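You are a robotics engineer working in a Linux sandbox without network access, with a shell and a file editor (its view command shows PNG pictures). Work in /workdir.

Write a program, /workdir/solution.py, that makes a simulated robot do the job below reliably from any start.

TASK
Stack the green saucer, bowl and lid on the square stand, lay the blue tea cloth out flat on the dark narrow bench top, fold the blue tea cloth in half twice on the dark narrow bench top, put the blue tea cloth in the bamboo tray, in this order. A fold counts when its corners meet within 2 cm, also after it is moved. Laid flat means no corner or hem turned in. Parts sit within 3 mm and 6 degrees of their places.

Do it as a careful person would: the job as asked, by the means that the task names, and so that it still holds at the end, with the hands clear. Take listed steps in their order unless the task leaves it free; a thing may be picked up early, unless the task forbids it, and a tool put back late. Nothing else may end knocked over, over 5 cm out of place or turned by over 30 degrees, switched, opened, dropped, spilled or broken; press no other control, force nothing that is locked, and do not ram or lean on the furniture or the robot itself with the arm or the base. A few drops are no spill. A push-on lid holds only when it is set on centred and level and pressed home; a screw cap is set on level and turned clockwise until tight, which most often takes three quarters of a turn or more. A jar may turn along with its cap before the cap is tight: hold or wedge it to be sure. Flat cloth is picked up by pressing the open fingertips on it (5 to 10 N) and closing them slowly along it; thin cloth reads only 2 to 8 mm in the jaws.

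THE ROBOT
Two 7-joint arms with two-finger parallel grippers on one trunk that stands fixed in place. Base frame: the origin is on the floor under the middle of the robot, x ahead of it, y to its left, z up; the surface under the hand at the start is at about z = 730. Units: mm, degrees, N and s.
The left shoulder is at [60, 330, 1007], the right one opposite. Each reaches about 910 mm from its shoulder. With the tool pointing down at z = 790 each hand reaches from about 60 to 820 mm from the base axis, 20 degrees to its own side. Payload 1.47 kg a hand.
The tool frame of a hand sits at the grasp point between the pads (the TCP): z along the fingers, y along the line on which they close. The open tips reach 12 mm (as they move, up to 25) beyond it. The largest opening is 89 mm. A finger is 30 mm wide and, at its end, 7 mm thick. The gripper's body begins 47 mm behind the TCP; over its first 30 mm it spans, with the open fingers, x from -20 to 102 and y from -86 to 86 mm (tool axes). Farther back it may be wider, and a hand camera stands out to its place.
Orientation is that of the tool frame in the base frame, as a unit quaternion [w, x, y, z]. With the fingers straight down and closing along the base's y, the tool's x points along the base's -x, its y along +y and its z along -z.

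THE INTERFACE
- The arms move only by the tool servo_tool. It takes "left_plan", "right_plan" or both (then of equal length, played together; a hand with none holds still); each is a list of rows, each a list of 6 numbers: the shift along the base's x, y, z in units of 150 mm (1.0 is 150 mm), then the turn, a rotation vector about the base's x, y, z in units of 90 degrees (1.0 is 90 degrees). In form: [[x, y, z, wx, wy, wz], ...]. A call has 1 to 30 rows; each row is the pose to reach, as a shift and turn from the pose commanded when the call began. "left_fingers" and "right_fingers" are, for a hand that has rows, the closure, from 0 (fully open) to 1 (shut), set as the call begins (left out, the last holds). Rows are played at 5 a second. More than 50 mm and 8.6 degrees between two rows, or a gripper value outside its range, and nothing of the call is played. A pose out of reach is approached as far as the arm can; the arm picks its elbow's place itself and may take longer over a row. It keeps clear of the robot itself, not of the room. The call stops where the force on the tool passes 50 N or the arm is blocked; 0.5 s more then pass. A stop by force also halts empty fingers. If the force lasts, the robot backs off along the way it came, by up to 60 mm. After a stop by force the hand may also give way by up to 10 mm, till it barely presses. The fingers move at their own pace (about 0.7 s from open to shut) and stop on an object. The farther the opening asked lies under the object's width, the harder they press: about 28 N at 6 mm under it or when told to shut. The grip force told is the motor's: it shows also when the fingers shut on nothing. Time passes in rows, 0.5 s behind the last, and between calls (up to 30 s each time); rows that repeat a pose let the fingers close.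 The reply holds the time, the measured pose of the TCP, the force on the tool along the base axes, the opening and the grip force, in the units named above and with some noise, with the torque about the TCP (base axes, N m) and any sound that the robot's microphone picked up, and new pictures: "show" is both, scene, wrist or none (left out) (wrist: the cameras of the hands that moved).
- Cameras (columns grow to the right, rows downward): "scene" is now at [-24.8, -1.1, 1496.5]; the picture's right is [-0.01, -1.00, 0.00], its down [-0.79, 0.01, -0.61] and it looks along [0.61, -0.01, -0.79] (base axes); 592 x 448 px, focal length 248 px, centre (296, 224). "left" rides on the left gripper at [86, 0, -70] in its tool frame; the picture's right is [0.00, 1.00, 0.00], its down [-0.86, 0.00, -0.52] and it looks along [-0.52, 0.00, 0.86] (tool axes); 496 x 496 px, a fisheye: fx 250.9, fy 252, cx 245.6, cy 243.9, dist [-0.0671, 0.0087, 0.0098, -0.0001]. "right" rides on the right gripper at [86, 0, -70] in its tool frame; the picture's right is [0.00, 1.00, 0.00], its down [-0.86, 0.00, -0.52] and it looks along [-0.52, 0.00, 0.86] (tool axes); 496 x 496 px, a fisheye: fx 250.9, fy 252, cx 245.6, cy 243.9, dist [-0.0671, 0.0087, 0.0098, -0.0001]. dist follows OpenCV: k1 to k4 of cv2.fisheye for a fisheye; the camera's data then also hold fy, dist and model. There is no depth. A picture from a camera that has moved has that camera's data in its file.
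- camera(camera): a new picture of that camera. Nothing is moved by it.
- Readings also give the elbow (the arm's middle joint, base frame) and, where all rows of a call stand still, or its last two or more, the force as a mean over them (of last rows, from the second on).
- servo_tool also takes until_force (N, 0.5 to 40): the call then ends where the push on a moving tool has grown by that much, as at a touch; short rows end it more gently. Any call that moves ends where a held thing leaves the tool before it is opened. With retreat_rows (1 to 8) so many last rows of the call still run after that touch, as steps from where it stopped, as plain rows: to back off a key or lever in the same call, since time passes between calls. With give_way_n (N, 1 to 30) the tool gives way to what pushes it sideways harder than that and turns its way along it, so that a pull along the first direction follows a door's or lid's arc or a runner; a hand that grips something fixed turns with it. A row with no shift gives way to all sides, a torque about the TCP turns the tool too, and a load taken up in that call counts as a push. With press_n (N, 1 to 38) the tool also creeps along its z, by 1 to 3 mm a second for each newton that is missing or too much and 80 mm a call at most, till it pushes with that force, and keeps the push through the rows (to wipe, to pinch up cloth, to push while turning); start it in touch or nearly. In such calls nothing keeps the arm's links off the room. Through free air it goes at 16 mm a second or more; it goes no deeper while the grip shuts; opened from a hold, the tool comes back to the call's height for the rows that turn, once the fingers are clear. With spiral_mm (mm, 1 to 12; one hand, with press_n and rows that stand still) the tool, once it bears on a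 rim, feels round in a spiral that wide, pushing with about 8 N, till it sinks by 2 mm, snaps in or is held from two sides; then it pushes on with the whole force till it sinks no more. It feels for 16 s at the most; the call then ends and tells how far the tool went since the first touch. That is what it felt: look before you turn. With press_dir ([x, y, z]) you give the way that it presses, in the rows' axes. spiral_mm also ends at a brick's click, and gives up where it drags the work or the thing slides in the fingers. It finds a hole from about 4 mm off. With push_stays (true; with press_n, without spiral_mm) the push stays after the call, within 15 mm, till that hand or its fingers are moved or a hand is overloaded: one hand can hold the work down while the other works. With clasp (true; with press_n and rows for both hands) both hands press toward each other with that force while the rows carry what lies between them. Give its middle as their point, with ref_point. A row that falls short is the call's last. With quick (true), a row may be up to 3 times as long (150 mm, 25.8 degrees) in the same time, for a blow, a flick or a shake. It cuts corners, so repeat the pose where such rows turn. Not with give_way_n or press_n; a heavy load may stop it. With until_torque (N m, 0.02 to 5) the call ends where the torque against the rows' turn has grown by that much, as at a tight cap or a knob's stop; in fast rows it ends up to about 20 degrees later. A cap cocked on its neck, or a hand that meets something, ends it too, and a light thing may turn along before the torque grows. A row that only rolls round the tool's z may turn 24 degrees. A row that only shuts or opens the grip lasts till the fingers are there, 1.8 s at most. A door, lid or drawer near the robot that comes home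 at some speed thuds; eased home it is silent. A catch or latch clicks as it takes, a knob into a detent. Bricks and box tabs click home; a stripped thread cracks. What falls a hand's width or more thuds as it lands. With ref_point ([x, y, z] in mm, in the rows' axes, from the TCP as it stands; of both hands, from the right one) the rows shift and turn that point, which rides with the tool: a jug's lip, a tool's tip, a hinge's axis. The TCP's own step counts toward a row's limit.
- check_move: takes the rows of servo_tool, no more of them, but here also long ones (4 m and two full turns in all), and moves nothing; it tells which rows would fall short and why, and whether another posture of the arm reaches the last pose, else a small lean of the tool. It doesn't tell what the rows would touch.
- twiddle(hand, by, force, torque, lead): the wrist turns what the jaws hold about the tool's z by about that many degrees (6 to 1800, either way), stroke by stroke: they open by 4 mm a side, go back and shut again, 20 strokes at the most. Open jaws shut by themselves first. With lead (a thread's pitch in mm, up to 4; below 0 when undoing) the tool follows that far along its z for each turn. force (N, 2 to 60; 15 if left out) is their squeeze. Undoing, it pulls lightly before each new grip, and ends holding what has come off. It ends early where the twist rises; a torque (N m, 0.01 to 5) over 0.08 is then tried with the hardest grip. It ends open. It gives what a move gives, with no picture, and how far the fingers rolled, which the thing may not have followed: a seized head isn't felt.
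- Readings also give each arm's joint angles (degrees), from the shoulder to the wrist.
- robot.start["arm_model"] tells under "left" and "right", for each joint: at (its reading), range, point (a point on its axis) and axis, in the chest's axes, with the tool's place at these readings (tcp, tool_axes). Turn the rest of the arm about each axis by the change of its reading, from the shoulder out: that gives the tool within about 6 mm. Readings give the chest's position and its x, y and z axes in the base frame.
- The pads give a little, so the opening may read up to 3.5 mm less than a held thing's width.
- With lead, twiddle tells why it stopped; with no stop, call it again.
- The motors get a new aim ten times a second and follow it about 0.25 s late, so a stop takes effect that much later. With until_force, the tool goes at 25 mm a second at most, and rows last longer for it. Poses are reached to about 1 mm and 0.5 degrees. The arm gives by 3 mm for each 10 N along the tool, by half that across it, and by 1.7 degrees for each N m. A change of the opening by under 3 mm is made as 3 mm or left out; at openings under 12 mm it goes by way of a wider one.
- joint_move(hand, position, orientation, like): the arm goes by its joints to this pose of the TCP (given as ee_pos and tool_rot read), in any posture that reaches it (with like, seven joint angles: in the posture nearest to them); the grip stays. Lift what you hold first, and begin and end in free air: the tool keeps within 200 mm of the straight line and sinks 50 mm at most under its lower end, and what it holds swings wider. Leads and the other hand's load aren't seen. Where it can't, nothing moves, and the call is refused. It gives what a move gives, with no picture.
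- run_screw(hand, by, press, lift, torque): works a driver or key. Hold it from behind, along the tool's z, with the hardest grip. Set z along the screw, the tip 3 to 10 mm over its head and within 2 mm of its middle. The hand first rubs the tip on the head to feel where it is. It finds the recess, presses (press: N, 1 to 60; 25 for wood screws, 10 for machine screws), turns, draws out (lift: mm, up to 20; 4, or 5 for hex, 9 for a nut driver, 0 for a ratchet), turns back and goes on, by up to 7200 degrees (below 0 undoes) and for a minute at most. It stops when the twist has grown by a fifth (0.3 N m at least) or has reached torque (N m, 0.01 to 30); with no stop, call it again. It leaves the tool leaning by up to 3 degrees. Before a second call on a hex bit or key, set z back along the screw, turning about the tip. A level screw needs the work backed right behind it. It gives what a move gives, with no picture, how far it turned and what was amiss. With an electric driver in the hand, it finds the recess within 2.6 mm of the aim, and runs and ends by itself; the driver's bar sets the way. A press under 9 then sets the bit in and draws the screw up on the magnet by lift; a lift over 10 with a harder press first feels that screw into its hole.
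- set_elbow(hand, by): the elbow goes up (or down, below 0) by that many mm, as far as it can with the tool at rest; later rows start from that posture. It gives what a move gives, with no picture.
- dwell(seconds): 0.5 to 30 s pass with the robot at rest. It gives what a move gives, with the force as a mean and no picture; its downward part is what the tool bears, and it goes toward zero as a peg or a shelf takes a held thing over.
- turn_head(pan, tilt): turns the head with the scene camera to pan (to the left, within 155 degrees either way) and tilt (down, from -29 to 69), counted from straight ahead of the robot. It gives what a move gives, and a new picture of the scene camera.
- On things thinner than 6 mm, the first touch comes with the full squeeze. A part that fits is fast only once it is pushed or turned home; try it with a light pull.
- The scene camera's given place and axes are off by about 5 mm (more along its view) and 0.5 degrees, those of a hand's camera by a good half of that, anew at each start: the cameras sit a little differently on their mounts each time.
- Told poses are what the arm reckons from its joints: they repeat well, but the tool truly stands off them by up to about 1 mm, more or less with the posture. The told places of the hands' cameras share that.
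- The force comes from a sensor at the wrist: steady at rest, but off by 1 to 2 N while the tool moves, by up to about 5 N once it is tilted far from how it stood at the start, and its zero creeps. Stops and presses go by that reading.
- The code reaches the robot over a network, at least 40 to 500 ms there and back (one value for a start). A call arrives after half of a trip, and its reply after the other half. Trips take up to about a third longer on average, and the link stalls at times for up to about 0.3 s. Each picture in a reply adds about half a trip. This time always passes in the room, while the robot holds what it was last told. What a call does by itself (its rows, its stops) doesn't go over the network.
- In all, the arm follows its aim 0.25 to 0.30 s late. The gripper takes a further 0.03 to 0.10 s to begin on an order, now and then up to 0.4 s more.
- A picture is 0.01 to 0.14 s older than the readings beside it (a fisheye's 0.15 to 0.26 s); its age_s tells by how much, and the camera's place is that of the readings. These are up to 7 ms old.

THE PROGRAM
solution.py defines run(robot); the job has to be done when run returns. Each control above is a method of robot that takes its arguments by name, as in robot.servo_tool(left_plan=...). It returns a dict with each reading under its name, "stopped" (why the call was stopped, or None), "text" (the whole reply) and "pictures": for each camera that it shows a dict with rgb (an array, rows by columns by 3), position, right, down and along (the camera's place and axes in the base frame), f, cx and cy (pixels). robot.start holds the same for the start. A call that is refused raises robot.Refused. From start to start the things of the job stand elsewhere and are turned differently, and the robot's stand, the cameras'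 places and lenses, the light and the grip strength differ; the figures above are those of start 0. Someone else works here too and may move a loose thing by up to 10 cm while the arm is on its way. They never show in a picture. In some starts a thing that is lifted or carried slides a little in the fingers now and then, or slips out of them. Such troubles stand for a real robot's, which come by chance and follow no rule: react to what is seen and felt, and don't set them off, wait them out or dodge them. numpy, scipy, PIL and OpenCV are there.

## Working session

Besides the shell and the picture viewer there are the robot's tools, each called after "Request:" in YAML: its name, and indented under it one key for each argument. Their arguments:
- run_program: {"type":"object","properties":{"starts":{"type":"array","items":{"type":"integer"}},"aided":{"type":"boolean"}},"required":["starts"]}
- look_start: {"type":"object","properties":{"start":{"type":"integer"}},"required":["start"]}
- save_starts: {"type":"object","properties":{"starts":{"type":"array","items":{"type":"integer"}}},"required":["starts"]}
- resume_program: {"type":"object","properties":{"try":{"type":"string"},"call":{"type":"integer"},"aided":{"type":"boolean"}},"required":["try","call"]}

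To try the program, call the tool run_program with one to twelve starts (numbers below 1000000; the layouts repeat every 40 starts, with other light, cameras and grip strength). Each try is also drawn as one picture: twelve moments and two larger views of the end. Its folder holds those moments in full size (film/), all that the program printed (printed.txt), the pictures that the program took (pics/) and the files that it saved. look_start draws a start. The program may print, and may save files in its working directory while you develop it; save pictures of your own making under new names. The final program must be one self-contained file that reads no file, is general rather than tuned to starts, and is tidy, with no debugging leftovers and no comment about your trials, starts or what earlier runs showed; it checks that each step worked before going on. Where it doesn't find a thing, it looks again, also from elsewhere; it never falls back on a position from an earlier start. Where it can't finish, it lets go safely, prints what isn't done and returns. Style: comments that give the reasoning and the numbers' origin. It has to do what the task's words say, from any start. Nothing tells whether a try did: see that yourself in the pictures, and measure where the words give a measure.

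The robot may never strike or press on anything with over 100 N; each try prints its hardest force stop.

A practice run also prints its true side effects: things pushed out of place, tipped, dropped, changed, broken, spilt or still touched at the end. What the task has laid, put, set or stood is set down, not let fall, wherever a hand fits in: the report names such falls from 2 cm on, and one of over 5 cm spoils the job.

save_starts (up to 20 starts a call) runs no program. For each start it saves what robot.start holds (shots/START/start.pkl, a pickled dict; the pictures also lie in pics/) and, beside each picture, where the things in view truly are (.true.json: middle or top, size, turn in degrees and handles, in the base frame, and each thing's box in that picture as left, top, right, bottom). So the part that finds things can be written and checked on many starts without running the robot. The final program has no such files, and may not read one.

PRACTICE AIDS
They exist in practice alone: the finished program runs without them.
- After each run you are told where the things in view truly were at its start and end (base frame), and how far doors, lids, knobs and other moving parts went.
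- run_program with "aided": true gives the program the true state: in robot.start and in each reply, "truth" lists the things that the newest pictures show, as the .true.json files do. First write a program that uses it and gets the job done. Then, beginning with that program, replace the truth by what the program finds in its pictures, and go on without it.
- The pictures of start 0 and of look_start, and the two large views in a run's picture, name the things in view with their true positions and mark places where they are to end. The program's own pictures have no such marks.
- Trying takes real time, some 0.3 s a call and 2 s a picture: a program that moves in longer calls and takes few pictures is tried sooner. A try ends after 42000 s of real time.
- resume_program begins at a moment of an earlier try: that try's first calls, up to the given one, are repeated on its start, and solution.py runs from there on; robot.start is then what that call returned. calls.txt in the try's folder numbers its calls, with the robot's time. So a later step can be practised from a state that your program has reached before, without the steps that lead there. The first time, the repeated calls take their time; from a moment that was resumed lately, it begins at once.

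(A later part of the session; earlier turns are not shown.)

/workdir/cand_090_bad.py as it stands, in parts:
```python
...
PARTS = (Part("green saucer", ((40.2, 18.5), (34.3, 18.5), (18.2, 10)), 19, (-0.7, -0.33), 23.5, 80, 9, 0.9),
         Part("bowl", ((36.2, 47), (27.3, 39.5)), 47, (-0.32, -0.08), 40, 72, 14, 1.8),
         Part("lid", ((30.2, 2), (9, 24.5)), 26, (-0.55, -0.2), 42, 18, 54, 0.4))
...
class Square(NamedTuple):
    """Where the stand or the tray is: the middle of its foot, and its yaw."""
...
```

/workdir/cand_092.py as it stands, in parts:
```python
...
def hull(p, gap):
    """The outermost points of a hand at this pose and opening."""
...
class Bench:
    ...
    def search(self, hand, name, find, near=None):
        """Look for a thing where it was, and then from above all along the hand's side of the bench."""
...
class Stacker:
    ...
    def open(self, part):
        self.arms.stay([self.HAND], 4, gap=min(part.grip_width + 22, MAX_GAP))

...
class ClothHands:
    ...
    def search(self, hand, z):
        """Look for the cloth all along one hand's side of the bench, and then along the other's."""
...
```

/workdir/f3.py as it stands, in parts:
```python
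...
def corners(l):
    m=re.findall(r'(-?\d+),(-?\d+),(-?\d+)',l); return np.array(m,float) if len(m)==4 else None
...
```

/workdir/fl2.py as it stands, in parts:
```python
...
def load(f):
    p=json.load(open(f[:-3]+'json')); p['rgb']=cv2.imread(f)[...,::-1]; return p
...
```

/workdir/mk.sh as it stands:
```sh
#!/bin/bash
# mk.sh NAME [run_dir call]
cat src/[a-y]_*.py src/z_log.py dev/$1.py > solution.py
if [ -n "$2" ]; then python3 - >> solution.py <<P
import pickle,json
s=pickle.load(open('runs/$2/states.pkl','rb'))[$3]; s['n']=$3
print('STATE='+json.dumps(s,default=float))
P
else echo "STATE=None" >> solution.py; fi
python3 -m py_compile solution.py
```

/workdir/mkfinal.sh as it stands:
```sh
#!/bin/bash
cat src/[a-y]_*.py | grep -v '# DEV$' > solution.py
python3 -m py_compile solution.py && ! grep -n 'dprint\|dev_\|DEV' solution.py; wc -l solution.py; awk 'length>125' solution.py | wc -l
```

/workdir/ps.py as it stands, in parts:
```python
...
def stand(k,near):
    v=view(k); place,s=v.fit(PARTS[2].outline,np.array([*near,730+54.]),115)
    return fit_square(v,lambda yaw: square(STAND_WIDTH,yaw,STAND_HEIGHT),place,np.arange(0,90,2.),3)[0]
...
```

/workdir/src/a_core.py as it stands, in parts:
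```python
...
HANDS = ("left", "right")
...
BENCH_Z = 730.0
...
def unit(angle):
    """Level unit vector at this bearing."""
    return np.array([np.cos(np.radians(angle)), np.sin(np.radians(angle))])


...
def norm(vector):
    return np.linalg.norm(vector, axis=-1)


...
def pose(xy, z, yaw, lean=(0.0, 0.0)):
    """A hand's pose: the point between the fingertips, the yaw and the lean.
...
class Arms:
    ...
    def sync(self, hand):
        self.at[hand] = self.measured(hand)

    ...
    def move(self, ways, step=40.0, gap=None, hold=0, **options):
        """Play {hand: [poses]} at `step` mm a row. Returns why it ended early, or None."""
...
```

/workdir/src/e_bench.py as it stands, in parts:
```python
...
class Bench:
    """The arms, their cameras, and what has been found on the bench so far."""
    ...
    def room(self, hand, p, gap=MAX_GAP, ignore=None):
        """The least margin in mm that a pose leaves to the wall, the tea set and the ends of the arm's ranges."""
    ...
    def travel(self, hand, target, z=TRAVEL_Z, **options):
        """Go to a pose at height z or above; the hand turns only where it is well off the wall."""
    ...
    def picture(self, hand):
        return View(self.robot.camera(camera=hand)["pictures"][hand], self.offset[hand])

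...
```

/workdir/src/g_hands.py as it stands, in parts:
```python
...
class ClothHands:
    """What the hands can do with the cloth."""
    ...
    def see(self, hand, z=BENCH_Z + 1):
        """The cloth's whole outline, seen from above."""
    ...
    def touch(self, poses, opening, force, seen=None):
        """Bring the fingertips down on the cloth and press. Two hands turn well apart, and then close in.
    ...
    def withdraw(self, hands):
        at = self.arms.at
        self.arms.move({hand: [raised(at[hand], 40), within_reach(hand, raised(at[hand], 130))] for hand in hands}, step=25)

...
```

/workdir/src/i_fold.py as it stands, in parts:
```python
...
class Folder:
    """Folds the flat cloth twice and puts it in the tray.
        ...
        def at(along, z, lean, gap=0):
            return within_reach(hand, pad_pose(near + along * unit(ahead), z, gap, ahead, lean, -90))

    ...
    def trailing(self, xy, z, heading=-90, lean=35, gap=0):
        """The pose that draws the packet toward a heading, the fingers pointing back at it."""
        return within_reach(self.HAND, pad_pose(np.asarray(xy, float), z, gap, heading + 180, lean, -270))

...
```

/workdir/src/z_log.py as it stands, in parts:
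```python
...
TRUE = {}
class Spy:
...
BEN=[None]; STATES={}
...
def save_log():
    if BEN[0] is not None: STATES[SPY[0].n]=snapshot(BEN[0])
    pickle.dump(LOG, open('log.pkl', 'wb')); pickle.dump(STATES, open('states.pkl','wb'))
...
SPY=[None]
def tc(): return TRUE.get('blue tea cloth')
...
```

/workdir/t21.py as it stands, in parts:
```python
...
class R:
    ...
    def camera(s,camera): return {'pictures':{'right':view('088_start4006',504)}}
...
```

```bash
cd /workdir && python pa.py 2>&1 | head -40; ls runs/094_start8027/pics | sed -n '1,6p'; ls runs/094_start8005/pics | tail -24; cat dev/w1.py
```

```text
lid [750. 298. 784.] 0.30846812649559374
lane (np.float64(-160.0), np.float64(219.31065711419853))
2.50 [ 740. -108.] [768.  29.] 270.0 awkward 11
   1 [747.  20. 730. 258.   7. -15.] [ 727.  -86.  730. -279.    1.    6.] room 95 61 apart 52
   4 [748.  38. 730. 260.   7. -15.] [ 731.  -86.  730. -278.    2.    6.] room 78 61 apart 70
   7 [748.  56. 730. 262.   7. -15.] [ 734.  -86.  730. -277.    2.    6.] room 62 61 apart 89
   10 [749.  74. 730. 263.   7. -15.] [ 738.  -86.  730. -275.    3.    7.] room 49 62 apart 107
   13 [750.  92. 730. 265.   7. -15.] [ 741.  -86.  730. -274.    4.    7.] room 35 62 apart 126
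   16 [750. 110. 730. 267.   7. -15.] [ 745.  -86.  730. -273.    4.    7.] room 22 62 apart 144
   17 [751. 116. 730. 267.   7. -15.] [ 746.  -86.  730. -272.    5.    7.] room 18 62 apart 150
   18 [751. 122. 730. 268.   7. -15.] [ 747.  -86.  730. -272.    5.    7.] room 12 62 apart 156
   19 [751. 128. 730. 268.   7. -15.] [ 748.  -86.  730. -271.    5.    7.] room 6 62 apart 163
   22 [752. 146. 730. 270.   7. -15.] [ 752.  -86.  730. -270.    6.    8.] room -1 62 apart 181
2.38 [768.  29.] [501.  73.] 270.0 awkward 10
   1 [522.  52. 730. 172.   0.   0.] [ 749.   21.  730. -192.   12.   14.] room 16 99 apart 40
   4 [530.  54. 730. 175.   0.   0.] [ 759.   34.  730. -188.   15.   16.] room 24 101 apart 33
   7 [538.  56. 730. 178.   0.   0.] [ 769.   48.  730. -183.   19.   18.] room 33 104 apart 27
1.91 [ 740. -108.] [501.  73.] 270.0 awkward 0
   1 [520.  52. 730. 171.   0.   0.] [728. -80. 730. -96.   3.   1.] room 14 67 apart 57
   4 [523.  52. 730. 172.   0.   0.] [734. -64. 730. -85.   5.   3.] room 17 84 apart 35
   7 [526.  53. 730. 173.   0.   0.] [739. -47. 730. -73.   8.   4.] room 20 99 apart 15
   10 [529.  54. 730. 174.   0.   0.] [745. -31. 730. -61.  11.   5.] room 23 115 apart -3
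   13 [531.  54. 730. 175.   0.   0.] [751. -14. 730. -50.  13.   7.] room 26 132 apart -18
   16 [534.  55. 730. 176.   0.   0.] [757.   2. 730. -38.  16.   8.] room 29 140 apart -28
   17 [535.  55. 730. 177.   0.   0.] [759.   7. 730. -35.  17.   9.] room 30 139 apart -31
   18 [536.  55. 730. 177.   0.   0.] [761.  13. 730. -31.  17.   9.] room 31 139 apart -32
   19 [537.  55. 730. 177.   0.   0.] [763.  18. 730. -27.  18.  10.] room 32 140 apart -33
   22 [540.  56. 730. 179.   0.   0.] [768.  35. 730. -15.  21.  11.] room 35 112 apart -30
   25 [543.  56. 730. 180.   0.   0.] [774.  51. 730.  -4.  23.  12.] room 38 80 apart -22
000_left.json
000_left.png
000_right.json
000_right.png
000_scene.json
000_scene.png
893_left.json
893_left.png
902_right.json
902_right.png
906_left.json
906_left.png
934_left.json
934_left.png
961_left.json
961_left.png
966_left.json
966_left.png
974_left.json
974_left.png
976_left.json
976_left.png
978_left.json
978_left.png
982_left.json
982_left.png
995_right.json
995_right.png
998_right.json
998_right.png
MAXLAYS=8
LIMIT[:]=[4500,8]
_run=run
def run(robot):
    global _T0; _T0=_time.time()
    robot=Spy(robot); SPY[0]=robot
    def stack(self):
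        B=BEN[0]=self.bench; A=B.arms
        print('at',A.at)
        A.go('left',A.at['left']+[-40,0,100,0,0,0],step=10,until_force=10)
        A.wall=847.
        B.stand=Square(np.array([718.,360,730]),75.); B.parts={p:B.stand.place+[0,0,p.seat] for p in PARTS}; self.stacker.stacked=list(PARTS)
        B.park('left')
        B.tray=B.measure('right','tray',find_tray,tray_outline,900); B.park('right')
        self.stacker.locate_stand()
        B.stand=B.calibrate('left',B.stand,lambda yaw: square(STAND_WIDTH,yaw,STAND_HEIGHT),900) or B.stand
        self.stacker.locate_stand()
        n=robot.n; r=self.stacker.push_stand(B.stand.place[:2]+[-24,0]); print('corrective push:',r,'calls',robot.n-n)
        t=B.stand.place[:2]-83*unit(165); n=robot.n
        print('guard:',B.travel('left',pose(t,754,165,lean_to_reach('left',t))),'calls',robot.n-n)
        self.stand_was=np.array([718.,223]); self.left_to_do=list(self.STEPS[1:])
        self.hands.expected=B.tray.place[:2]
        dprint('lane',self.hands.lane(),B.offset)
    Job.stack=stack
    try: _run(robot)
    finally: dev_state('END',dev_stack()); save_log()
```

```bash
cd /workdir && cat > dev/q1.py <<'E'
def run(robot):
    robot=Spy(robot); SPY[0]=robot
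    B=Bench(robot); A=B.arms; A.wall=947.
    A.at={'left':pose((0,0),0,258.),'right':pose((0,0),0,-279.)}
    for h in HANDS: A.sync(h)
    print('at',A.at)
    robot.camera(camera='scene'); robot.camera(camera='left'); robot.camera(camera='right')
    for n,t in TRUE.items(): print(n,{k:v for k,v in t.items() if k in('centre','size','turn','yaw','tilt','own_corners')})
    st=TRUE.get('square brewing stand')
    B.tray=Square(np.array([700,-255,730.]),0.)
    B.stand=Square(np.array([*st['centre'][:2],730.]),23.); B.parts={p:B.stand.place+[0,0,p.seat] for p in PARTS}
    H=ClothHands(B)
    a=dict(A.at); e={'left':np.array([752,146,a['left'][2],270,7,-15.]),'right':np.array([752,-86,a['right'][2],-270,6,8.])}
    for s in (10,13,15,16,17,18,19):
        p={h:a[h]+(e[h]-a[h])*s/22 for h in HANDS}
        for h in HANDS: p[h][2]=A.at[h][2]
        r=A.move({h:[p[h]] for h in HANDS},step=6,press_n=4,push_stays=True)
        print(s,r,A.at['left'],'room %.0f'%H.room('left',A.at['left'],0),'F',A.readings['left_contact_force'],'M',A.readings['left_moment'],A.readings['left_joint angles'],A.readings['left_elbow'])
        if r or norm(np.array(A.readings['left_contact_force'][:2]))>12: break
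    robot.camera(camera='scene'); robot.camera(camera='left'); robot.camera(camera='right')
    for n,t in TRUE.items(): print(n,{k:v for k,v in t.items() if k in('centre','tilt')})
E
./mk.sh q1
```

```text
(no output)
```

Request:
resume_program:
  try: "094_start8027"
  call: 657
  aided: true

```text
start 8027: the program ran to its end; ended at 1474 s after 7 calls; force stops 0; side effects: tea cloth is still touched; picture: runs/095_start8027/film.png
truly, at the start (base frame, mm): square brewing stand middle [726.0, 199.0, 737.0], turned -67.0 degrees; green saucer middle [769.0, 401.0, 739.0], turned 50.0 degrees; brewing bowl middle [622.0, 358.0, 753.0], turned -130.0 degrees; brewing bowl lid middle [569.0, 234.0, 743.0], turned -73.0 degrees; blue tea cloth middle [777.0, 59.0, 745.0], its own corners [[768.0, 7.0, 731.0], [742.0, 120.0, 731.0], [881.0, 114.0, 731.0], [793.0, -67.0, 731.0]], 30% lying open; dark narrow bench top top [724.0, -265.0, 730.0], turned -90.0 degrees; cloth tray top [700.0, -255.0, 735.0], turned -90.0 degrees; bamboo tray middle [700.0, -255.0, 739.0], turned -90.0 degrees; upper lantern storey middle [610.0, -455.0, 750.0], turned -90.0 degrees
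truly, at the end (base frame, mm): square brewing stand middle [716.0, 238.0, 737.0], turned -67.0 degrees; green saucer middle [717.0, 237.0, 748.0], turned 42.0 degrees; blue tea cloth middle [626.0, -5.0, 733.0], its own corners [[749.0, -82.0, 731.0], [490.0, -65.0, 729.0], [486.0, -58.0, 730.0], [747.0, -82.0, 730.0]], 49% lying open; dark narrow bench top top [724.0, -265.0, 730.0], turned -90.0 degrees; cloth tray top [700.0, -255.0, 735.0], turned -90.0 degrees; bamboo tray middle [700.0, -255.0, 739.0], turned -90.0 degrees; large lantern roof middle [735.0, -500.0, 753.0], turned -90.0 degrees
at {'left': array([747.3,  11.4, 736.3, 258.3,   7.3, -15.4]), 'right': array([ 726. ,  -85.8,  731.6, -280.6,    1.5,    5.7])}
square brewing stand {'centre': [716.0, 238.0, 737.0], 'size': [120.0, 120.0, 14.0], 'yaw': -67.0, 'tilt': 0}
green saucer {'centre': [717.0, 237.0, 748.0], 'size': [80.0, 78.0, 19.0], 'yaw': 42.0, 'tilt': 0}
brewing bowl {'centre': [717.0, 237.0, 767.0], 'size': [72.0, 70.0, 47.0], 'yaw': -130.0, 'tilt': 0}
brewing bowl lid {'centre': [717.0, 237.0, 797.0], 'size': [59.0, 59.0, 26.0], 'yaw': -73.0, 'tilt': 0}
blue tea cloth {'centre': [620.0, -17.0, 733.0], 'own_corners': [[740.0, -107.0, 731.0], [482.0, -64.0, 726.0], [479.0, -57.0, 727.0], [737.0, -105.0, 730.0]]}
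dark narrow bench top {'size': [1450.0, 428.0], 'yaw': -90.0}
cloth tray {'size': [180.0, 180.0], 'yaw': -90.0}
bamboo tray {'centre': [700.0, -255.0, 739.0], 'size': [190.0, 190.0, 18.0], 'yaw': -90.0, 'tilt': 0}
upper lantern storey {'centre': [610.0, -455.0, 750.0], 'size': [32.0, 32.0, 41.0], 'yaw': -90.0, 'tilt': 0}
large lantern roof {'centre': [735.0, -500.0, 753.0], 'size': [104.0, 104.0, 46.0], 'yaw': -90.0, 'tilt': 0}
10 None [746.9  47.  736.  261.9   6.9 -17.3] room 15 F [-1.8, -21.5, 8.7] M [-0.36, 0.1, 0.0] [31.7, 64.2, -24.3, 59.6, 45.5, 53.1, 78.4] [313.9, 199.0, 1091.8]
square brewing stand {'centre': [716.0, 238.0, 737.0], 'tilt': 0}
green saucer {'centre': [717.0, 237.0, 748.0], 'tilt': 0}
brewing bowl {'centre': [717.0, 237.0, 767.0], 'tilt': 0}
brewing bowl lid {'centre': [717.0, 237.0, 797.0], 'tilt': 0}
blue tea cloth {'centre': [626.0, -5.0, 733.0]}
dark narrow bench top {}
cloth tray {}
bamboo tray {'centre': [700.0, -255.0, 739.0], 'tilt': 0}
upper lantern storey {'centre': [610.0, -455.0, 750.0], 'tilt': 0}
large lantern roof {'centre': [735.0, -500.0, 753.0], 'tilt': 0}
```

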